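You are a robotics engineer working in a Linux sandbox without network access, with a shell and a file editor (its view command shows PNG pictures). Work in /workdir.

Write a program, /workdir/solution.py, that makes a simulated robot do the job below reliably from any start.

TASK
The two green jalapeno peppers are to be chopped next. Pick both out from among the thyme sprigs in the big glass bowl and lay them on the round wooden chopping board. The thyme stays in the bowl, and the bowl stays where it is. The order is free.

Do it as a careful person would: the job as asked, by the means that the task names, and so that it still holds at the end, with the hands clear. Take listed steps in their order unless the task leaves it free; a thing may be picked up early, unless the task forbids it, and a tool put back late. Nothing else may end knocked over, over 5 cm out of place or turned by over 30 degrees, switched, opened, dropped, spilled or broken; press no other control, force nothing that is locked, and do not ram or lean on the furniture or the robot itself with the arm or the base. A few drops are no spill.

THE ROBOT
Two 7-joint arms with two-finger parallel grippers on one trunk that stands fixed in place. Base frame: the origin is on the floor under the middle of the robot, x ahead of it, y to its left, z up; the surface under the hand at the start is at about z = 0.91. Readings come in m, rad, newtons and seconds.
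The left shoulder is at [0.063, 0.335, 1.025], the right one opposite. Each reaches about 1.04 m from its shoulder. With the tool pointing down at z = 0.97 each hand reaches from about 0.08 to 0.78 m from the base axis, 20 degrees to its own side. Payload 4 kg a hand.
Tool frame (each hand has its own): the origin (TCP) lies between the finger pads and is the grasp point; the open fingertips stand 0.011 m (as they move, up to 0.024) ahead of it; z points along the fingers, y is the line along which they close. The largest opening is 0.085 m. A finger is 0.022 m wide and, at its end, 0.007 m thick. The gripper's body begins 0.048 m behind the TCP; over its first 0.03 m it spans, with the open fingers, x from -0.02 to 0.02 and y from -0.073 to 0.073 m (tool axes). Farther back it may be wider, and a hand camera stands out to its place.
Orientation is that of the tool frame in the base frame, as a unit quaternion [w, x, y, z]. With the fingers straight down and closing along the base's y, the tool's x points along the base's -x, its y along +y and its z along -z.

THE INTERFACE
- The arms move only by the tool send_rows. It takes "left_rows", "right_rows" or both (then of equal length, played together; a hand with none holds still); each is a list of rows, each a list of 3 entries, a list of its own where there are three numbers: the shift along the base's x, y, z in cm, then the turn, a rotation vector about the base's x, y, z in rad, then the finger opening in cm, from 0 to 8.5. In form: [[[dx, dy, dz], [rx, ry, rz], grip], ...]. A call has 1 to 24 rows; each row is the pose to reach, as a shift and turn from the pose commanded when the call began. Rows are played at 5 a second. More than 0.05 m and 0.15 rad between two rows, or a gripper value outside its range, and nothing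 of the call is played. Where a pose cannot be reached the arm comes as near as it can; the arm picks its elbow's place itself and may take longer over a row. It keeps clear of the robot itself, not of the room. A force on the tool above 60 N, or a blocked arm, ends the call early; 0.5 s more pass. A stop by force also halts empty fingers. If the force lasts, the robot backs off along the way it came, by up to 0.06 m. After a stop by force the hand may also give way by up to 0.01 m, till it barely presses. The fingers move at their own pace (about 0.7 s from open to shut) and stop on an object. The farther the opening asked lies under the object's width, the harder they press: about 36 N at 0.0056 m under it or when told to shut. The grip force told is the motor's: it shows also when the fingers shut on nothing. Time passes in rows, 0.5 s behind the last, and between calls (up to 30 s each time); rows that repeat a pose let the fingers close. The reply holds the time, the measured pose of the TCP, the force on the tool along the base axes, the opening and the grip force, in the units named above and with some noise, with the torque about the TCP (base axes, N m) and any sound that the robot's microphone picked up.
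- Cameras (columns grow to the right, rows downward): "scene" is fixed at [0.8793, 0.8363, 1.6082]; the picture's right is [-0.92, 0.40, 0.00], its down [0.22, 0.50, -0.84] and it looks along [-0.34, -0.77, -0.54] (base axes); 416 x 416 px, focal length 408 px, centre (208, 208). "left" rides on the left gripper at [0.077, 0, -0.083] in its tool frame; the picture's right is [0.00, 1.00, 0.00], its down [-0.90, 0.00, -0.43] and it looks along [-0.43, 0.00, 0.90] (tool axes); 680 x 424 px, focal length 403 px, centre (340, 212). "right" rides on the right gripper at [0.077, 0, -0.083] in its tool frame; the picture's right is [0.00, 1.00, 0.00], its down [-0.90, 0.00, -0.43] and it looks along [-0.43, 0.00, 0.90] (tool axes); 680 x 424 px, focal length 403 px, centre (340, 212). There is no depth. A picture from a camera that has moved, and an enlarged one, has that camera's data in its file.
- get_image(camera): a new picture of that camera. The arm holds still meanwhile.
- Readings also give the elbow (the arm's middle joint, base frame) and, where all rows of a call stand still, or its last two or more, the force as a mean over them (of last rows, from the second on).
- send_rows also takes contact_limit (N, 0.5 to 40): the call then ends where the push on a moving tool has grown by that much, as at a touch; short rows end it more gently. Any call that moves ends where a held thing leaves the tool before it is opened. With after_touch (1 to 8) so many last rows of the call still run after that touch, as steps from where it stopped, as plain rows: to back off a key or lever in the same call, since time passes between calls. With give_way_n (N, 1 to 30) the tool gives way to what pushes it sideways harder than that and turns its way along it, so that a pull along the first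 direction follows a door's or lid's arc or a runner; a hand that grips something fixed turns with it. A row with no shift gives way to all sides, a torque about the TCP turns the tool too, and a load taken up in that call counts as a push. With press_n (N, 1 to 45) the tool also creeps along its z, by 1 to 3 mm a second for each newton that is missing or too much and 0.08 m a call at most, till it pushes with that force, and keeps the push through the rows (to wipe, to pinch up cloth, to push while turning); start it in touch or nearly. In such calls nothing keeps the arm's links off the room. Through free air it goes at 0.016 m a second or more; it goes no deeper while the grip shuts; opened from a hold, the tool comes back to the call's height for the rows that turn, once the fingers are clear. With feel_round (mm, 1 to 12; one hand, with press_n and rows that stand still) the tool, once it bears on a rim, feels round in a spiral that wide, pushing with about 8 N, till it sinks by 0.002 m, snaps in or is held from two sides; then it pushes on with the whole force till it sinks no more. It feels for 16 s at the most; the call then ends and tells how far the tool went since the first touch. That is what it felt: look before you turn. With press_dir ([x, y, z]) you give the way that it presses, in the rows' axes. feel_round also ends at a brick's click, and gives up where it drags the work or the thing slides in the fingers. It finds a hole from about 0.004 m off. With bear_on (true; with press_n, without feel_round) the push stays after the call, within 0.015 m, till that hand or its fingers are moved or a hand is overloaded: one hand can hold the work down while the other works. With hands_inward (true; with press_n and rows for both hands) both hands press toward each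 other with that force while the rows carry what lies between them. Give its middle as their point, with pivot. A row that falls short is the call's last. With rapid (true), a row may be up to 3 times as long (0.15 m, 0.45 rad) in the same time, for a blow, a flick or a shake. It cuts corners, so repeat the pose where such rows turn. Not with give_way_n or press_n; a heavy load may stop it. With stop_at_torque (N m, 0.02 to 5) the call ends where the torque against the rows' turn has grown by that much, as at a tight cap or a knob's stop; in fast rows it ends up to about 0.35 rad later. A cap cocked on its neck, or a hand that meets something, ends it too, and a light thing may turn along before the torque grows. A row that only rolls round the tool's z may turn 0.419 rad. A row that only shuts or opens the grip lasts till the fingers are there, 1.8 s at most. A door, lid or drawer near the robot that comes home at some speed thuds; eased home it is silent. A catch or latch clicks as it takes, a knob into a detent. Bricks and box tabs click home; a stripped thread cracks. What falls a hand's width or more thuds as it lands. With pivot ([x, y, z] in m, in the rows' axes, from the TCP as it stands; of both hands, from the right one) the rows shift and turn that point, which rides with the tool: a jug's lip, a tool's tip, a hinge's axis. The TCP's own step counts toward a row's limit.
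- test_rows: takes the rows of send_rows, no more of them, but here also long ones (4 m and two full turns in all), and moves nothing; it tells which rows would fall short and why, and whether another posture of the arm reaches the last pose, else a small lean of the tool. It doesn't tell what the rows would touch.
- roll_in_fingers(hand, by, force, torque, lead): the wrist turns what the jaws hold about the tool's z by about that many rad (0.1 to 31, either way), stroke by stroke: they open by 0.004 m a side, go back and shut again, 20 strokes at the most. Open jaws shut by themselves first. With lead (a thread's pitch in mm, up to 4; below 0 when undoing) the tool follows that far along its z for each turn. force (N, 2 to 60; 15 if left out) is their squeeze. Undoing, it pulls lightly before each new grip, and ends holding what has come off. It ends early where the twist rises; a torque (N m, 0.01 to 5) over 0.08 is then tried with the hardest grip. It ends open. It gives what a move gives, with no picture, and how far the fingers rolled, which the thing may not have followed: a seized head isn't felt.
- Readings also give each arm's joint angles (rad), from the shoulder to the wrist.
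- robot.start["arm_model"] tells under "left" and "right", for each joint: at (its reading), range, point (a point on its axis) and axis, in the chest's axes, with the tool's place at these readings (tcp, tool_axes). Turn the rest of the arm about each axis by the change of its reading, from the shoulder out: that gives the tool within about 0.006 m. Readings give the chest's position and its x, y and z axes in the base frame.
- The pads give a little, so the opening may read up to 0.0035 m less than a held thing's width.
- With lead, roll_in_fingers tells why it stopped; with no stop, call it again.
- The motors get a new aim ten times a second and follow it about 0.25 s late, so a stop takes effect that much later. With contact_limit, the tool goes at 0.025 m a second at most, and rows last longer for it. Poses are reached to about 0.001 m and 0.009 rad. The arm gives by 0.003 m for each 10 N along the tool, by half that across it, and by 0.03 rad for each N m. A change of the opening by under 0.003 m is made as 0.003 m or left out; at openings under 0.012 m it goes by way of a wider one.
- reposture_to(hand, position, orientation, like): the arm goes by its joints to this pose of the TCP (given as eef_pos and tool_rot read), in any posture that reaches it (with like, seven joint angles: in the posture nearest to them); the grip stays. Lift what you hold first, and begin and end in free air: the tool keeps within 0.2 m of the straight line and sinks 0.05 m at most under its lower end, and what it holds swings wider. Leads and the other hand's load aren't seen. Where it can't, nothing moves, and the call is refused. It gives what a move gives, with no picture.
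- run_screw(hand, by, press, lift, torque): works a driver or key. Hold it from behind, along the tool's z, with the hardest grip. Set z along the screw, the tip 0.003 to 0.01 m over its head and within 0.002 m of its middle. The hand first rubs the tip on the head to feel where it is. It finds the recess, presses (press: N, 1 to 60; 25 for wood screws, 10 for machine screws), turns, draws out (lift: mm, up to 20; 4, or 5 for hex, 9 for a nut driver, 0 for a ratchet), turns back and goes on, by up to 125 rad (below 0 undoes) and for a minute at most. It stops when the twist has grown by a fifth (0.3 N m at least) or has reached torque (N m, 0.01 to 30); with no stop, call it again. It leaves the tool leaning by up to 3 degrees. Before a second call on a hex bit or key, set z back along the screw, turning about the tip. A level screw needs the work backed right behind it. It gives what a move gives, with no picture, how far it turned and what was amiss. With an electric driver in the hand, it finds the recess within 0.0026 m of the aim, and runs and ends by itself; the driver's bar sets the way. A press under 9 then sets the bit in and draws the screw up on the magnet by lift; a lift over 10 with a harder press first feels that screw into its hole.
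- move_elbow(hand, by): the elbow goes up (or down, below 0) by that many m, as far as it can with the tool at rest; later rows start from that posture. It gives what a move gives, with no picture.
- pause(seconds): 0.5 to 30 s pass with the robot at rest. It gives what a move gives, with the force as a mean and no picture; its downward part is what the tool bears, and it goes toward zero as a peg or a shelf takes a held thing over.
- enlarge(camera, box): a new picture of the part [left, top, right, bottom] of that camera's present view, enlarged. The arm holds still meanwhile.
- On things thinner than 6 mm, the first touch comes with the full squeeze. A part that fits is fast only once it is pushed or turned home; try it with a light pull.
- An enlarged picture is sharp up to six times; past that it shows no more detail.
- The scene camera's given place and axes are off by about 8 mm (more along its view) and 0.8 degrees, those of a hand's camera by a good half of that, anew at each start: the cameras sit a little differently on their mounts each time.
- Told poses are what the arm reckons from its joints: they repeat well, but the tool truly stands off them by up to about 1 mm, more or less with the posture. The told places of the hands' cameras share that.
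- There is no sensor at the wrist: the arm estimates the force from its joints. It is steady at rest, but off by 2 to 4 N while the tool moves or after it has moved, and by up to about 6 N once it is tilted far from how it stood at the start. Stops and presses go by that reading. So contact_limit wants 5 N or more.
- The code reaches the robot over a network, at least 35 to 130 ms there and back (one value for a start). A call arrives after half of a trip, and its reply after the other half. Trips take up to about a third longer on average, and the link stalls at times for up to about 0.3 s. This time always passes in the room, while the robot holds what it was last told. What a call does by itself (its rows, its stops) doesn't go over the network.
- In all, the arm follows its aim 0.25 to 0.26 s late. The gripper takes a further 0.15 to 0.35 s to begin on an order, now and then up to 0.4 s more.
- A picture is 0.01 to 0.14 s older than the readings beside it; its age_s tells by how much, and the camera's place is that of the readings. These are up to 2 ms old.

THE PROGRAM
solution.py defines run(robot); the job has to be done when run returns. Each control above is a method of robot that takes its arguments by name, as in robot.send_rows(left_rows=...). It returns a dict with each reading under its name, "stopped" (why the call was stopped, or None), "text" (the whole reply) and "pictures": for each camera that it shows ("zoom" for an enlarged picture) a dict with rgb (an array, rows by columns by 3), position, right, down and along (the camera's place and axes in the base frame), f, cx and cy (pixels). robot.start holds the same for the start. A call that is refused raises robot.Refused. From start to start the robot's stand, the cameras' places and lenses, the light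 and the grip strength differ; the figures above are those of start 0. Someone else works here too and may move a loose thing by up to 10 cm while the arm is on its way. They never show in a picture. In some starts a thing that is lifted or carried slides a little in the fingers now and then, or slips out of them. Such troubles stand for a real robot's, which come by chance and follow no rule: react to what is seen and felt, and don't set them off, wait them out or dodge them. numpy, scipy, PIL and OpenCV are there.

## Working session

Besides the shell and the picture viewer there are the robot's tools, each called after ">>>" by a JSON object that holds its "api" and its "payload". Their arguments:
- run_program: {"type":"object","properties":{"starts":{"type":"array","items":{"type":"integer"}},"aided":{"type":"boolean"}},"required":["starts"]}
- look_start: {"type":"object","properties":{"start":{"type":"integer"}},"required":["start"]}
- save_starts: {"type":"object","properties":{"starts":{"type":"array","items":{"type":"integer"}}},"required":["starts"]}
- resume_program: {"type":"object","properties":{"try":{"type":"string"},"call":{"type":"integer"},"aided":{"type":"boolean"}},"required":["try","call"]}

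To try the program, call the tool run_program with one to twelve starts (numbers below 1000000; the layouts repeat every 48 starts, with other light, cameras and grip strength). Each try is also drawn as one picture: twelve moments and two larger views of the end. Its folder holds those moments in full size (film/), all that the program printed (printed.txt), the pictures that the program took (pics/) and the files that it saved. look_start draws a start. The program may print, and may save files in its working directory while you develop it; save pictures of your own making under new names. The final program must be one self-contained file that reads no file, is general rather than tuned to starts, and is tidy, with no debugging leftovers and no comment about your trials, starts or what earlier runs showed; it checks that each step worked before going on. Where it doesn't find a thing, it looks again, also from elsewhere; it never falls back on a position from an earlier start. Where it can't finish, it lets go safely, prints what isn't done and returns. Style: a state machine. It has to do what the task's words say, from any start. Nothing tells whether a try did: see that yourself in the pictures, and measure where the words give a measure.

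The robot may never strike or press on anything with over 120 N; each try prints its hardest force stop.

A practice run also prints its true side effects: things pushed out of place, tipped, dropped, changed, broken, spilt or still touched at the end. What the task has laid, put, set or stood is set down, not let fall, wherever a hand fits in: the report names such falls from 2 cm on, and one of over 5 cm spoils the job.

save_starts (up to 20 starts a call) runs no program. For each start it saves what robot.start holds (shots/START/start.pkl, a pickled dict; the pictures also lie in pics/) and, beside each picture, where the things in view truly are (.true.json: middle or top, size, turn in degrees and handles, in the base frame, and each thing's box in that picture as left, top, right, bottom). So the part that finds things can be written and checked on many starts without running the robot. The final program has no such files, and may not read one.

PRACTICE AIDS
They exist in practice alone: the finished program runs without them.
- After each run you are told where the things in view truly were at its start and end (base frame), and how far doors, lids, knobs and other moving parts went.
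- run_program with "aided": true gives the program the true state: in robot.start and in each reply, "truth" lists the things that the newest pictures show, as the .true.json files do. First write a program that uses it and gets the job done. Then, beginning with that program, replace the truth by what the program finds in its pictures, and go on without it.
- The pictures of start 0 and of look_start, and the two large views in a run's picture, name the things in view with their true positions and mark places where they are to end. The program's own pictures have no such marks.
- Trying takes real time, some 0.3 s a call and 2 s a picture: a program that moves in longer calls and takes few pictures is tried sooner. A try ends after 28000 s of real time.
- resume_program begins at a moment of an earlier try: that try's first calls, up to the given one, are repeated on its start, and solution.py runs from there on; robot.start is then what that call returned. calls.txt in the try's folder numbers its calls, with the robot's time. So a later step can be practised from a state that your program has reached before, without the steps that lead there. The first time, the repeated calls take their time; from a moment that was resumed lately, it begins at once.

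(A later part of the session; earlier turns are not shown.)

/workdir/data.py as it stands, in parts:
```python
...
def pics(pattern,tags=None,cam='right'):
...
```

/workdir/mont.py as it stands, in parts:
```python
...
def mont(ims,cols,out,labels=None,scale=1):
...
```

```bash
cd /workdir && ls -la . parts runs && cat parts/a_head.py
```

```text
.:
total 88
drwxr-xr-x  8 agent agent  4096 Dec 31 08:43 .
drwxr-xr-x 22 root  root   4096 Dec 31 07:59 ..
-rw-r--r--  1 agent agent  4401 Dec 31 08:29 aided1.py
-rw-r--r--  1 agent agent   507 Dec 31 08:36 data.py
-rw-r--r--  1 agent agent  1260 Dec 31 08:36 feat.py
-rw-r--r--  1 agent agent   645 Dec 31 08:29 hist.py
-rw-r--r--  1 agent agent 17009 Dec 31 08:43 lib.py
-rw-r--r--  1 agent agent   829 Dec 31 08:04 mont.py
drwxr-xr-x  2 agent agent  4096 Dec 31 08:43 parts
drwxr-xr-x  2 agent agent  4096 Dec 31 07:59 pics
drwxr-xr-x 19 agent agent  4096 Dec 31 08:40 runs
drwxr-xr-x 38 agent agent  4096 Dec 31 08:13 shots
-rw-r--r--  1 agent agent  3309 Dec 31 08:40 solution.py
drwxr-xr-x  3 agent agent  4096 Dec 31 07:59 start0
-rw-r--r--  1 agent agent   751 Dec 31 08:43 t1.py
-rw-r--r--  1 agent agent   760 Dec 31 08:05 tr.py
drwxr-xr-x  2 agent agent  4096 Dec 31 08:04 v

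parts:
total 28
drwxr-xr-x 2 agent agent  4096 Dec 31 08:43 .
drwxr-xr-x 8 agent agent  4096 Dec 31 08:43 ..
-rw-r--r-- 1 agent agent  6695 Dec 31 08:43 a_head.py
-rw-r--r-- 1 agent agent 10314 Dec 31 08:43 b_see.py

runs:
total 76
drwxr-xr-x 19 agent agent 4096 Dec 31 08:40 .
drwxr-xr-x  8 agent agent 4096 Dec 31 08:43 ..
drwxr-xr-x  4 agent agent 4096 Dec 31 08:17 003_start1
drwxr-xr-x  4 agent agent 4096 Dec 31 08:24 004_start0
drwxr-xr-x  4 agent agent 4096 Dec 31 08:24 004_start1
drwxr-xr-x  4 agent agent 4096 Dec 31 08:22 004_start10
drwxr-xr-x  4 agent agent 4096 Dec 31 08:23 004_start11
drwxr-xr-x  4 agent agent 4096 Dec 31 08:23 004_start2
drwxr-xr-x  4 agent agent 4096 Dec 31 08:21 004_start3
drwxr-xr-x  4 agent agent 4096 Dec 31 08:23 004_start4
drwxr-xr-x  4 agent agent 4096 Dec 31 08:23 004_start5
drwxr-xr-x  4 agent agent 4096 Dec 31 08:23 004_start6
drwxr-xr-x  4 agent agent 4096 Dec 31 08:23 004_start7
drwxr-xr-x  4 agent agent 4096 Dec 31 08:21 004_start8
drwxr-xr-x  4 agent agent 4096 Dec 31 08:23 004_start9
drwxr-xr-x  4 agent agent 4096 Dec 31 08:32 005_start5
drwxr-xr-x  4 agent agent 4096 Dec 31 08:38 006_start10
drwxr-xr-x  4 agent agent 4096 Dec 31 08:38 006_start3
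drwxr-xr-x  4 agent agent 4096 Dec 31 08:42 007_start18
"""Pick the two jalapenos out of the glass bowl and lay them on the round chopping board.

The right arm does the work. The scene camera tells roughly where bowl and board stand,
and the hand camera measures everything else. The state machine is the class Job.
Lengths are in m and angles in rad, in the base frame unless said otherwise.
"""
from dataclasses import dataclass, replace
from enum import Enum, auto
from itertools import product

import cv2
import numpy as np
from scipy.ndimage import distance_transform_edt, map_coordinates
from scipy.spatial.transform import Rotation

# Shapes of the things.
TABLE_Z = 0.91
BOARD_Z = TABLE_Z + 0.030
BOARD_RADIUS = 0.228
RIM_Z = TABLE_Z + 0.100
RIM_RADIUS = 0.145
FLOOR_Z = TABLE_Z + 0.007
WALL_Z = TABLE_Z + np.array([0.007, 0.024, 0.035, 0.060, 0.081, 0.100])
WALL_INSIDE = np.array([0.084, 0.095, 0.104, 0.124, 0.133, 0.139])
WALL_OUTSIDE = np.array([0.100, 0.113, 0.122, 0.139, 0.147, 0.150])
PEPPER_COUNT = 2
PEPPER_RADIUS = 0.013
PEPPER_HALF_LENGTH = 0.036
STEM_LENGTH = 0.024

# Shape of the right arm; the camera's place is in the tool frame.
SHOULDER = np.array([0.06, -0.33, 1.025])
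UPPER_ARM, FOREARM, HAND_LENGTH = 0.421, 0.314, 0.3095
CAMERA_PLACE = np.array([0.077, 0.0, -0.083])
CAMERA_PITCH = 0.444
PAD_HALF_WIDTH = 0.011
PAD_THICKNESS = 0.007
FINGER_THICKNESS = 0.013

# How the work is done.
WIDE_OPEN = 0.085
PICK_OPENING = 0.039
SQUEEZE_STEP = 0.0031
TIGHTEST_OPENING = 0.017
FIRM_GRIP_N = 4.0
SLACK_GRIP_N = 2.0
TOUCH_N = 6.0
TIP_GAP = 0.002
NEAR, HOVER = 0.035, 0.09
CARRY_Z = RIM_Z + 0.047
BOARD_MARGIN = 0.045
MOST_PICKS = 14
MOST_SURVEYS = 30

UP = np.array([0.0, 0.0, 1.0])


# ---------------------------------------------------------------- geometry

def heading(angle):
    return np.array([np.cos(angle), np.sin(angle), 0.0])


def at_height(point, z):
    return np.array([point[0], point[1], z])


def flat_distance(points, other):
    return np.linalg.norm((np.asarray(points) - other)[..., :2], axis=-1)


def wrapped(angle, period=2 * np.pi):
    return (angle + period / 2) % period - period / 2


def bearing(point):
    """Direction in which the shoulder sees a point."""
    return np.arctan2(point[1] - SHOULDER[1], point[0] - SHOULDER[0])


def turning(vector):
    return Rotation.from_rotvec(vector).as_matrix()


def leaning(direction, angle):
    """Turn that swings downward fingers toward a direction."""
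    return turning(heading(direction - np.pi / 2) * angle)


def downward(yaw):
    """Tool axes with the fingers straight down and the camera toward yaw."""
    return turning(UP * yaw) @ np.diag([1.0, -1.0, -1.0])


def lattice(xs, ys, zs):
    return np.array(list(product(xs, ys, zs)), float)


@dataclass(frozen=True)
class Pose:
    position: np.ndarray
    axes: np.ndarray

    def to_base(self, points):
        return points @ self.axes.T + self.position

    def to_tool(self, points):
        return (points - self.position) @ self.axes

    def shifted(self, by):
        return Pose(self.position + by, self.axes)

    def backed(self, distance):
        return self.shifted(-distance * self.axes[:, 2])

    def turned(self, turn, about):
        return Pose(about + turn @ (self.position - about), turn @ self.axes)

    def way_to(self, other):
        turn = Rotation.from_matrix(other.axes @ self.axes.T).as_rotvec()
        return other.position - self.position, turn


def reachable(pose):
    """Whether the arm, elbow up, reaches a pose with some room left in its joints."""
    to_wrist = pose.backed(HAND_LENGTH).position - SHOULDER
    span = np.linalg.norm(to_wrist)
    if not 0.30 < span < UPPER_ARM + FOREARM - 0.011:
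        return False
    direction = np.arctan2(to_wrist[1], to_wrist[0])
    slope = (np.arcsin(to_wrist[2] / span)
             - np.arccos((FOREARM ** 2 + span ** 2 - UPPER_ARM ** 2) / (2 * FOREARM * span)))
    forearm = heading(direction) * np.cos(slope) + UP * np.sin(slope)
    roll = wrapped(np.arctan2(pose.axes[1, 1], pose.axes[0, 1]) + np.pi / 2 - direction)
    return forearm @ pose.axes[:, 2] > np.cos(1.9) and abs(roll) < 2.6


def within_reach(pose):
    """The pose, leaning away from the shoulder as far as is needed to reach it."""
    for angle in np.arange(0.0, 1.0, 0.02):
        leant = pose.turned(leaning(bearing(pose.position), angle), pose.position)
        if reachable(leant):
            return leant
    return pose


def raised(pose, z):
    return within_reach(pose.shifted(UP * max(0.0, z - pose.position[2])))


def viewing_pose(target, height):
    """Pose from which the hand camera looks at a target as steeply as it can, or None."""
    direction = bearing(target)
    for slant in np.arange(0.0, 0.9, 0.03):
        axes = leaning(direction, CAMERA_PITCH + slant) @ downward(direction)
        camera = target + height * (UP - np.tan(slant) * heading(direction))
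        pose = Pose(camera - axes @ CAMERA_PLACE, axes)
        if reachable(pose):
            return pose
    return None


def tip_reach(opening):
    """How far the fingertips stand ahead of the TCP."""
    return 0.024 - 0.013 * (opening / WIDE_OPEN) ** 2.6


def fingertip_points(opening):
    """Corners of both fingers' ends in the tool frame."""
    tip, edges = tip_reach(opening), (-PAD_HALF_WIDTH, PAD_HALF_WIDTH)
    pad, back = opening / 2 + PAD_THICKNESS, opening / 2 + FINGER_THICKNESS
    return np.vstack([lattice(edges, (-pad, pad), [tip]), lattice(edges, (-back, back), [tip - 0.007])])


# Outline of the hand behind the fingers: knuckles, plug, flange, camera and wrist housing.
HAND_POINTS = np.vstack([
    lattice((-0.015, 0.015), (-0.053, 0.053), [-0.02]),
    lattice((-0.02, 0.02), (-0.068, 0.068), (-0.06, -0.09)),
    lattice([-0.055], (-0.018, 0.018), (-0.083, -0.10, -0.12)),
    lattice((-0.036, 0.036), (-0.036, 0.036), (-0.10, -0.14, -0.18)),
    lattice((0.064, 0.098), (-0.025, 0.025), (-0.082, -0.115)),
    lattice([0.076], (-0.045, 0.045), [-0.137]),
])
# The fingers' ends over their whole stroke on a pepper.
STROKE_POINTS = np.vstack([fingertip_points(PICK_OPENING), fingertip_points(2 * PEPPER_RADIUS)])


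def gap_to_bowl(points, bowl, inside):
    """Least distance of some points from the bowl's wall; negative beyond it."""
    radius, z = flat_distance(points, bowl), points[..., 2]
    if inside:
        sideways = np.interp(z, WALL_Z, WALL_INSIDE) - radius
    else:
        sideways = radius - np.interp(z, WALL_Z, WALL_OUTSIDE)
    return np.where(z > RIM_Z, np.hypot(np.maximum(sideways, 0), z - RIM_Z), 0.85 * sideways).min(axis=-1)


class Ground(Enum):
    """What a pepper lies on; the value is that surface's height."""
    BOWL = FLOOR_Z
    BOARD = BOARD_Z
    TABLE = TABLE_Z
```

```bash
cd /workdir && cat parts/b_see.py && cat data.py mont.py t1.py
```

```text
# ---------------------------------------------------------------- seeing

def disc(size):
    return cv2.getStructuringElement(cv2.MORPH_ELLIPSE, (size, size))


def blurred(image, sigma):
    return cv2.GaussianBlur(image.astype(np.float32), (0, 0), sigma)


def matched(image, kernel):
    return cv2.filter2D(image.astype(np.float32), -1, kernel.astype(np.float32), borderType=cv2.BORDER_CONSTANT)


class Grid:
    """A level square of cells round a middle; rows go along x and columns along y."""

    def __init__(self, middle, half_size, cell):
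        self.cell = cell
        steps = np.arange(-round(half_size / cell), round(half_size / cell) + 1) * cell
        self.points = middle + np.stack(np.broadcast_arrays(steps[:, None], steps[None, :], 0.0), axis=-1)

    def read(self, values, points):
        index = (points - self.points[0, 0])[..., :2] / self.cell
        return map_coordinates(values, np.moveaxis(index, -1, 0), order=1, mode="nearest")

    def peak(self, values):
        index = np.unravel_index(np.argmax(values), values.shape)
        return self.points[index], values[index]

    def distance_from(self, mask):
        return distance_transform_edt(~mask) * self.cell if mask.any() else np.ones(mask.shape)


def grey_samples(picture):
    """Colours of a picture's pale parts, which show the camera's colour cast."""
    colours = picture["rgb"][::8, ::8].reshape(-1, 3).astype(float)
    most, least = colours.max(axis=1), colours.min(axis=1)
    pale = colours[(least > 0.58 * most) & (most > 80) & (most < 250)]
    return np.vstack([pale / pale[:, 1:2], np.ones(3)])


class View:
    """A picture, freed of its colour cast, with its camera."""

    def __init__(self, picture, greys, camera_shift=0.0):
        self.rgb = (picture["rgb"] / np.median(greys, axis=0)).astype(np.float32)
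        self.position = np.asarray(picture["position"]) + camera_shift
        self.axes = np.array([picture["right"], picture["down"], picture["along"]]).T
        self.focal = picture["f"]
        self.centre = np.array([picture["cx"], picture["cy"]]) - 0.5
        self.unhidden = np.ones(self.rgb.shape[:2], np.uint8)
        red, green, blue = cv2.split(np.log(blurred(self.rgb, 1.0) + 8))
        self.green_over_red, self.green_over_blue = green - red, green - blue

    def pixels(self, points):
        local = (points - self.position) @ self.axes
        return self.centre + self.focal * local[..., :2] / np.maximum(local[..., 2:], 0.02)

    def read(self, image, points):
        where = np.moveaxis(self.pixels(points)[..., ::-1], -1, 0)
        return map_coordinates(image.astype(np.float32), where, order=1, mode="nearest")

    def from_above(self, image, grid):
        return cv2.remap(image.astype(np.float32), self.pixels(grid.points).astype(np.float32), None, cv2.INTER_LINEAR)

    def shows(self, grid):
        return self.from_above(self.unhidden, grid) > 0.99

    def hide(self, corners):
        """Leave out what a convex body covers."""
        cv2.fillConvexPoly(self.unhidden, cv2.convexHull(self.pixels(corners).astype(np.int32)), 0)

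    def ray(self, point):
        return (point - self.position) / np.linalg.norm(point - self.position)

    def slid_to(self, point, z):
        """The place at height z that looks the same as a point."""
        ray = self.ray(point)
        return point + ray * (z - point[2]) / ray[2]

    def green(self):
        return (self.green_over_red > 0.1) & (self.green_over_blue > 0.2)

    def wooden(self):
        return (self.green_over_red < -0.04) & (self.green_over_blue - self.green_over_red > 0.6)

    def bare(self, ground):
        """Where the picture shows a ground with nothing on it."""
        if ground is Ground.BOARD:
            return self.wooden()
        return np.maximum(self.green_over_blue, self.green_over_blue - self.green_over_red) < 0.33


def mount_error(views, poses):
    """Where the hand camera truly sits, from its told place, by the open pads' outline (tool axes)."""
    tip = tip_reach(WIDE_OPEN)
    sides = (-WIDE_OPEN / 2, WIDE_OPEN / 2)
    ends = lattice(np.linspace(-0.009, 0.009, 10), sides, [tip])
    flanks = lattice([-PAD_HALF_WIDTH], sides, tip - np.linspace(0.002, 0.018, 10))
    edge = np.vstack([ends, flanks])
    outward = 0.0008 * np.vstack([np.tile((0, 0, 1), (len(ends), 1)), np.tile((-1, 0, 0), (len(flanks), 1))])
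    error = np.zeros(3)
    for step, count, blur in ((0.0015, 11, 2.5), (0.0003, 7, 1.0)):
        steps = np.arange(-count, count + 1) * step
        trials = error + lattice(steps, steps, steps)
        points = edge - trials[:, None]
        contrast = 0.0
        for view, pose in zip(views, poses):
            light = blurred(np.sqrt(view.rgb[..., :2].mean(axis=2)), blur)
            rise = view.read(light, pose.to_base(points + outward)) - view.read(light, pose.to_base(points - outward))
            contrast = contrast + rise.mean(axis=1)
        error = trials[np.argmax(contrast)]
    return error


def find_board(view, near, spread):
    """Middle of the board's top, by its round wooden outline, or None."""
    grid = Grid(at_height(near, BOARD_Z), spread + BOARD_RADIUS + 0.03, 0.004)
    wood = (2 * view.from_above(view.wooden(), grid) - 1) * view.shows(grid)
    beyond = flat_distance(Grid(np.zeros(3), BOARD_RADIUS + 0.03, grid.cell).points, 0) - BOARD_RADIUS
    outline = -np.sign(beyond) * (np.abs(beyond) < 0.025)
    middle, score = grid.peak(matched(wood, outline / np.abs(outline).sum()))
    return middle if score > 0.35 else None


def find_bowl(view, near, spread):
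    """Middle of the bowl's floor, by its rim's thin dark line round something green, or None."""
    grid = Grid(at_height(near, RIM_Z - 0.002), spread + RIM_RADIUS + 0.02, 0.002)
    light = np.log(view.from_above(blurred(view.rgb.mean(axis=2), 0.6), grid) + 20)
    shown = cv2.erode(view.shows(grid).astype(np.uint8), disc(9))

    def fetched(image, offset):
        shift = np.float32([[1, 0, -offset[1] / grid.cell], [0, 1, -offset[0] / grid.cell]])
        return cv2.warpAffine(image, shift, image.shape[::-1])

    votes = []
    for angle in np.linspace(0, np.pi, 32, endpoint=False):
        out = heading(angle)
        dip = np.minimum(fetched(light, 0.006 * out), fetched(light, -0.006 * out)) - light
        line = cv2.dilate(np.clip(dip / 0.25, 0, 1) * shown, disc(3))
        votes.append((fetched(line, RIM_RADIUS * out) + fetched(line, -RIM_RADIUS * out)) / 2)
    below = Grid(at_height(near, FLOOR_Z + PEPPER_RADIUS), spread + RIM_RADIUS + 0.02, grid.cell)
    filled = cv2.blur(view.from_above(view.green(), below), (90, 90)) > 0.03
    middle, score = grid.peak(blurred(np.mean(votes, axis=0), 0.8) * filled)
    return at_height(middle, FLOOR_Z) if score > 0.3 else None


@dataclass(frozen=True, eq=False)
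class Pepper:
    middle: np.ndarray
    yaw: float
    view: View
    ground: Ground = None

    def along(self, distances):
        return self.middle + np.outer(distances, heading(self.yaw))


def pod_distance(offsets, yaw):
    """Distance from a pod's outline as seen from above; negative within it."""
    along = np.abs(offsets @ heading(yaw)) - (PEPPER_HALF_LENGTH - PEPPER_RADIUS)
    return np.hypot(np.maximum(along, 0), offsets @ heading(yaw + np.pi / 2)) - PEPPER_RADIUS


def pepper_skin(view, grid):
    """From 0 to 1, how deeply green and free of leafy texture each cell is."""
    light = np.log(np.minimum(blurred(view.from_above(view.rgb[..., 1], grid), 0.6), 110) + 15)
    leafy = blurred(cv2.morphologyEx(light, cv2.MORPH_BLACKHAT, disc(7)), 2.5)
    green = view.from_above(view.green_over_red * view.green() * view.unhidden, grid)
    skin = np.clip((green - leafy - 0.10) / 0.14, 0, 1)
    without_glints = cv2.morphologyEx(skin, cv2.MORPH_CLOSE, disc(15))
    return np.where(leafy < 0.06, without_glints, skin)


def find_peppers(view, near, spread):
    """The peppers that a view shows round a point, taken to lie at that point's height."""
    grid = Grid(near, spread, 0.002)
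    fine = Grid(near, grid.points[-1, 0, 0] - near[0], grid.cell / 2)
    skin = blurred(pepper_skin(view, fine), 0.8)[::2, ::2]
    offsets = Grid(np.zeros(3), 0.05, grid.cell).points
    yaws = np.linspace(0, np.pi, 18, endpoint=False)
    fits = []
    for yaw in yaws:
        distance = pod_distance(offsets, yaw)
        body, halo = distance < -0.002, (distance > 0.004) & (distance < 0.010)
        fits.append(matched(skin, body / body.sum() - 0.7 * halo / halo.sum()))
    fit, best_yaw = np.max(fits, axis=0), yaws[np.argmax(fits, axis=0)]

    peppers = []
    while fit.max() > 0.58:
        pepper = Pepper(grid.peak(fit)[0], best_yaw.flat[np.argmax(fit)], view)
        fit[pod_distance(grid.points - pepper.middle, pepper.yaw) < 0.008] = 0
        peppers.append(pepper)

    for _ in range(2):
        distances = [pod_distance(grid.points - pepper.middle, pepper.yaw) for pepper in peppers]
        for index, distance in enumerate(distances):
            own = (distance < 0.006) & (distance <= np.min(distances, axis=0))
            points, weights = grid.points[own], skin[own] + 1e-6
            spreads = np.cov(points.T, aweights=weights)
            yaw = 0.5 * np.arctan2(2 * spreads[0, 1], spreads[0, 0] - spreads[1, 1])
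            peppers[index] = Pepper(np.average(points, axis=0, weights=weights), yaw, view)
    return peppers


def crossing(sightings):
    """Where the lines of sight to one pepper meet, or None if they are nearly parallel."""
    rays = [sighting.view.ray(sighting.middle) for sighting in sightings]
    if min(one @ other for one in rays for other in rays) > np.cos(0.25):
        return None
    across = [np.eye(3) - np.outer(ray, ray) for ray in rays]
    return np.linalg.solve(sum(across), sum(part @ sighting.middle for part, sighting in zip(across, sightings)))


def rides_along(before, after):
    """Whether leaves keep their place in the hand camera's picture while the hand moves."""
    first, second = (blurred(view.rgb[..., 1], 1.5) - blurred(view.rgb[..., 1], 6) for view in (before, after))
    energy = np.sqrt(blurred(first * first, 8) * blurred(second * second, 8))
    alike = blurred(first * second, 8) > 0.8 * energy + 2
    return np.count_nonzero(alike & before.green() & after.green() & (after.unhidden > 0)) > 600


import pickle,glob,numpy as np
def pics(pattern,tags=None,cam='right'):
    for d in sorted(glob.glob(pattern),key=lambda d:(d.split('_')[0],int(d.split('start')[1]))):
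        try: L=pickle.load(open(d+'/log.pkl','rb'))
        except FileNotFoundError: continue
        st=None
        for tag,r in L:
            if 'right_eef_pos' in r: st=r
            if cam in r.get('pictures',{}) and (tags is None or tag in tags):
                yield d.split('/')[-1],tag,r['pictures'][cam],st,r.get('truth',[])
import sys,numpy as np,cv2
def mont(ims,cols,out,labels=None,scale=1):
    ims=[cv2.resize(i,None,fx=scale,fy=scale,interpolation=cv2.INTER_AREA if scale<1 else cv2.INTER_CUBIC) if scale!=1 else i.copy() for i in ims]
    h=max(i.shape[0] for i in ims);w=max(i.shape[1] for i in ims)
    rows=-(-len(ims)//cols)
    M=np.zeros((rows*h,cols*w,3),np.uint8)
    for k,i in enumerate(ims):
        i=np.ascontiguousarray(i)
        if labels: cv2.putText(i,str(labels[k]),(4,18),0,0.6,(0,255,255),2)
        M[k//cols*h:k//cols*h+i.shape[0],k%cols*w:k%cols*w+i.shape[1]]=i
    cv2.imwrite(out,M)
if __name__=='__main__':
    out,cols,scale=sys.argv[1],int(sys.argv[2]),float(sys.argv[3])
    fs=sys.argv[4:]
    mont([cv2.imread(f) for f in fs],cols,out,[f.replace('/pics/',' ').replace('.png','').split('/')[-1] for f in fs],scale)
import pickle,json,numpy as np,time,lib
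from lib import *
last=[0]
op=Grid.peak
def pk(s,v):
    r=op(s,v);last[0]=r[1];d=flat_distance(s.points,r[0]);last[1:]=[v[d>0.08].max()];return r
Grid.peak=pk
for s in range(36):
    S=pickle.load(open(f'shots/{s}/start.pkl','rb'));T=json.load(open(f'shots/{s}/pics/000_scene.true.json'))['things']
    b=np.array([t['centre'] for t in T if 'board' in t['name']][0]);w=b+[0.103,-0.348,0]
    p=S['pictures']['scene'];v=View(p,grey_samples(p));t=time.time()
    B=find_board(v,np.array([0.65,-0.1,0]),0.5);s1=list(last);W=find_bowl(v,np.array([0.65,-0.1,0]),0.45)
    f=lambda a,b:None if a is None else np.round((a-b)[:2]*1000)
    print(s,f(B,b),np.round(s1,2),f(W,w),np.round(last,2),round(time.time()-t,2))
```

```bash
cd /workdir && cat aided1.py hist.py
```

```text
import numpy as np, pickle, time
from scipy.spatial.transform import Rotation as Rot

def rot(q): return Rot.from_quat([q[1],q[2],q[3],q[0]])
SH=np.array([0.06,-0.33,1.025])
def az(p): return np.arctan2(p[1]-SH[1],p[0]-SH[0])
def tool(p,yaw,tilt):
    R=Rot.from_euler('z',yaw)*Rot.from_euler('x',np.pi)
    d=p[:2]-SH[:2]; d=d/np.linalg.norm(d)
    return Rot.from_rotvec(np.array([d[1],-d[0],0])*tilt)*R
def mintilt(p):
    r=np.linalg.norm(p[:2]-SH[:2])
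    for t in np.arange(0,1.2,0.02):
        if np.hypot(r-0.3095*np.sin(t),p[2]+0.3095*np.cos(t)-SH[2])<0.715: return t
def run(robot):
    log=[('start',robot.start)]
    try: go(robot,log)
    finally: pickle.dump(log,open('log.pkl','wb'))
def go(robot,log):
    st={'r':robot.start}; known={}
    def show(tag,r):
        print(tag,r.get('t'),r.get('right_eef_pos'),'F',r.get('right_wrist_force'),'w',r.get('right_gripper_width'),r.get('right_finger_force'),r['stopped'],[(t['centre'],t['yaw']) for t in r['truth'] if 'jala' in t['name']],
          {k:v for k,v in r.items() if not k.startswith(('left_','right_','chest','right joints')) and k not in('t','text','truth','pictures','stopped','taken')})
    def move(tag,p,R,g,step=0.035,**k):
        r=st['r'];p0=np.array(r['right_eef_pos']);R0=rot(r['right_tool_rot'])
        d=p-p0; w=(R*R0.inv()).as_rotvec()
        n=int(max(np.linalg.norm(d)/step,np.linalg.norm(w)/0.14))+1
        r=robot.send_rows(right_rows=[[list(d*100*i/n),list(w*i/n),g] for i in range(1,n+1)],**k)
        st['r']=r;log.append((tag,r));show(tag,r);return r
    def grip(g):
        r=robot.send_rows(right_rows=[[[0,0,0],[0,0,0],g]]*2);st['r']=r;log.append(('grip',r));show('grip %.1f'%g,r);return r
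    def pic(tag,c='right'):
        r=robot.get_image(camera=c);log.append((tag,r));show('pic '+tag,r);return r['truth']
    T=robot.start['truth']
    board=np.array([t['centre'] for t in T if 'board' in t['name']][0])
    bowl=board+[0.103,-0.348,0];bowl[2]=0.93
    p=np.array([0.5,-0.25,1.18]); move('turn',p,tool(p,np.pi/2,0.2),8.5)
    def view(tag,c,h,dy=0):
        cam=np.array([c[0]-0.02,c[1]+dy,c[2]+h]); a=az(cam)
        for t in np.arange(0.44,1.2,0.02):
            R=tool(cam,a,t);p=cam-R.apply([0.077,0,-0.083])
            if mintilt(p)<=t:break
        move(tag,p,R,8.5);return pic(tag)
    view('board',board+[-0.04,-0.08,0],0.40)
    n=0
    for attempt in range(5):
        view('bowlA',bowl,0.33,0.06);T=view('bowlB',bowl,0.27,-0.05)
        P=[t for t in T if 'jala' in t['name'] and np.linalg.norm(np.array(t['centre'])[:2]-bowl[:2])<0.12]
        if not P:break
        t=min(P,key=lambda t:t['centre'][0]);size=t['size'][0]
        spot=board+([0.05,-0.11,0] if size>0.096 else [-0.03,-0.15,0]);spot[2]=0.96
        for k in range(3):
            yaw=np.radians(t['yaw']);c=np.array(t['centre'])+0.008*np.array([np.cos(yaw),np.sin(yaw),0]);c[2]=0.929
            yaw=(yaw-az(c)+1.2)%np.pi-1.2+az(c)
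            tilt=max(mintilt(c+[0,0,0.015]),mintilt(spot+[0,0,0.01]));R=tool(c,yaw,tilt);z=R.apply([0,0,1])
            low=min(R.apply([[a,b,0.021] for a in(-.011,.011) for b in (-.03,.03)])[:,2])
            d=(0.917-low-c[2])/-z[2];g=c-z*d
            print('tilt',tilt,'d',d)
            move('hover',g-z*0.09,R,4.6);T=pic('hover')
            t2=[u for u in T if 'jala' in u['name'] and u['size'][0]==size][0]
            if np.linalg.norm(np.subtract(t2['centre'],t['centre']))<0.003:break
            t=t2
        move('near',g-z*0.03,R,4.6);pic('near')
        move('down',g,R,4.6,contact_limit=6);pic('down')
        if n==0:
            move('touch',g-[0,0,0.01],R,4.6,step=0.001,contact_limit=5);move('back',g,R,4.6)
        for w in (3.2,2.8,2.4):grip(w)
        pic('held')
        r=move('lift',g+[0,0,0.03]-z*0.02,R,2.4,step=0.015);pic('lifted')
        if r['stopped']:continue
        r=move('lift',g+[0,0,0.03]-z*0.09,R,2.4,step=0.025);pic('high')
        if r['stopped']:continue
        R2=Rot.from_euler('z',az(spot)-az(c))*R;z2=R2.apply([0,0,1]);s=spot.copy();s[2]=g[2]+0.025
        r=move('carry',s-z2*0.095,R2,2.4);pic('over')
        if r['stopped']:continue
        r=move('lower',s-z2*0.02,R2,2.4,step=0.025)
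        if r['stopped']:continue
        move('set',s-[0,0,0.008],R2,2.4,step=0.002,contact_limit=5);pic('set')
        grip(4.2);move('up',s-z2*0.1,R2,4.2,step=0.02);pic('left');n+=1
    view('end',board+[-0.04,-0.08,0],0.40);pic('end','scene')
import pickle,sys,numpy as np
for d in sys.argv[1:]:
    L=pickle.load(open(d+'/log.pkl','rb'));print(d)
    for size in (0.099,0.094):
        last=None;t=0;out=[]
        for tag,r in L:
            t=r.get('t',t)
            for u in r.get('truth',[]):
                if 'jala' in u['name'] and u['size'][0]==size:
                    k=np.array([*np.array(u['centre'])*1000,u['yaw'],u['tilt']/2])
                    if (last is None or abs(k-last).max()>3.5) and u['centre'][2]<0.965:
                        out.append(f"{t} {tag} {k[0]:.0f},{k[1]:.0f},{k[2]:.0f} y{u['yaw']:.0f} r{u['tilt']}");last=k
        print('  ',' | '.join(out))
```

```bash
cd /workdir && cat > t2.py <<'E'
import numpy as np,cv2
from data import pics
from mont import mont
ims=[];lab=[]
for run,tag,p,st,T in pics('runs/004_start4'):
    ims.append(p['rgb'][...,::-1]);lab.append(tag)
print(len(ims))
mont(ims[:16],4,'v/a.png',lab[:16],0.6)
for run,tag,p,st,T in pics('runs/004_start4',['board']):
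    for t in T: print(t)
    print({k:v for k,v in p.items() if k!='rgb'})
E
python t2.py
```

```text
27
{'name': 'jalapeno pepper', 'centre': [0.757, -0.18, 0.931], 'size': [0.094, 0.03, 0.027], 'yaw': -78.0, 'tilt': 23, 'foot_top_z': [0.907, 0.954]}
{'name': 'round chopping board', 'centre': [0.636, 0.2, 0.925], 'size': [0.457, 0.457, 0.03], 'yaw': -155.0, 'tilt': 0, 'foot_top_z': [0.91, 0.94]}
{'name': 'jalapeno pepper', 'centre': [0.701, -0.179, 0.93], 'size': [0.099, 0.03, 0.027], 'yaw': -19.0, 'tilt': 36, 'foot_top_z': [0.907, 0.954]}
{'name': 'peeled onion', 'centre': [0.522, 0.113, 0.966], 'size': [0.058, 0.061, 0.057], 'yaw': -89.0, 'tilt': 21, 'foot_top_z': [0.925, 1.008]}
{'name': 'garlic chip', 'centre': [0.606, 0.116, 0.942], 'size': [0.016, 0.008, 0.004], 'yaw': -72.0, 'tilt': 0, 'foot_top_z': [0.94, 0.944]}
{'name': 'green onion trimming', 'centre': [0.46, 0.006, 0.912], 'size': [0.036, 0.012, 0.005], 'yaw': -55.0, 'tilt': 0, 'foot_top_z': [0.91, 0.915]}
{'name': 'dishwasher program dial', 'centre': [0.383, 0.25, 0.777], 'handles': [[0.38, 0.25, 0.777]], 'moves': 'turns', 'axis': [1.0, 0.0, 0.0], 'pivot': [0.394, 0.25, 0.777], 'now': 0.0, 'shut_open': [0.0, 240.0]}
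{'name': 'glass mixing bowl', 'centre': [0.739, -0.148, 0.96], 'size': [0.296, 0.296, 0.1], 'yaw': -90.0, 'tilt': 0, 'foot_top_z': [0.91, 1.01]}
{'name': 'thyme sprig', 'centre': [0.754, -0.099, 0.932], 'size': [0.132, 0.018, 0.028], 'yaw': 4.0, 'tilt': 4, 'foot_top_z': [0.915, 0.949]}
{'name': 'thyme sprig', 'centre': [0.769, -0.114, 0.942], 'size': [0.132, 0.02, 0.031], 'yaw': 1.0, 'tilt': 14, 'foot_top_z': [0.924, 0.961]}
{'name': 'dishwasher power button', 'centre': [0.392, 0.31, 0.771], 'handles': [[0.39, 0.31, 0.771]], 'moves': 'slides', 'axis': [1.0, 0.0, 0.0], 'now': -0.0, 'shut_open': [0.0, 0.002]}
{'name': 'thyme sprig', 'centre': [0.768, -0.12, 0.93], 'size': [0.132, 0.021, 0.025], 'yaw': 1.0, 'tilt': 4, 'foot_top_z': [0.915, 0.946]}
{'name': 'dishwasher start button', 'centre': [0.392, -0.03, 0.771], 'handles': [[0.39, -0.03, 0.771]], 'moves': 'slides', 'axis': [1.0, 0.0, 0.0], 'now': -0.0, 'shut_open': [0.0, 0.002]}
{'name': 'thyme sprig', 'centre': [0.776, -0.132, 0.943], 'size': [0.132, 0.02, 0.035], 'yaw': -4.0, 'tilt': 9, 'foot_top_z': [0.922, 0.964]}
{'name': 'thyme sprig', 'centre': [0.772, -0.152, 0.943], 'size': [0.132, 0.021, 0.036], 'yaw': -14.0, 'tilt': 14, 'foot_top_z': [0.921, 0.964]}
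{'name': 'thyme sprig', 'centre': [0.777, -0.14, 0.932], 'size': [0.132, 0.019, 0.027], 'yaw': -3.0, 'tilt': 3, 'foot_top_z': [0.917, 0.946]}
{'position': array([0.5752, 0.1198, 1.325 ]), 'right': array([ 6.624e-01, -7.491e-01,  5.000e-04]), 'down': array([-0.7491, -0.6624,  0.0013]), 'along': array([-7.0e-04, -1.2e-03, -1.0e+00]), 'f': 403.3, 'cx': 340.0, 'cy': 212.0, 'age_s': 0.073}
```

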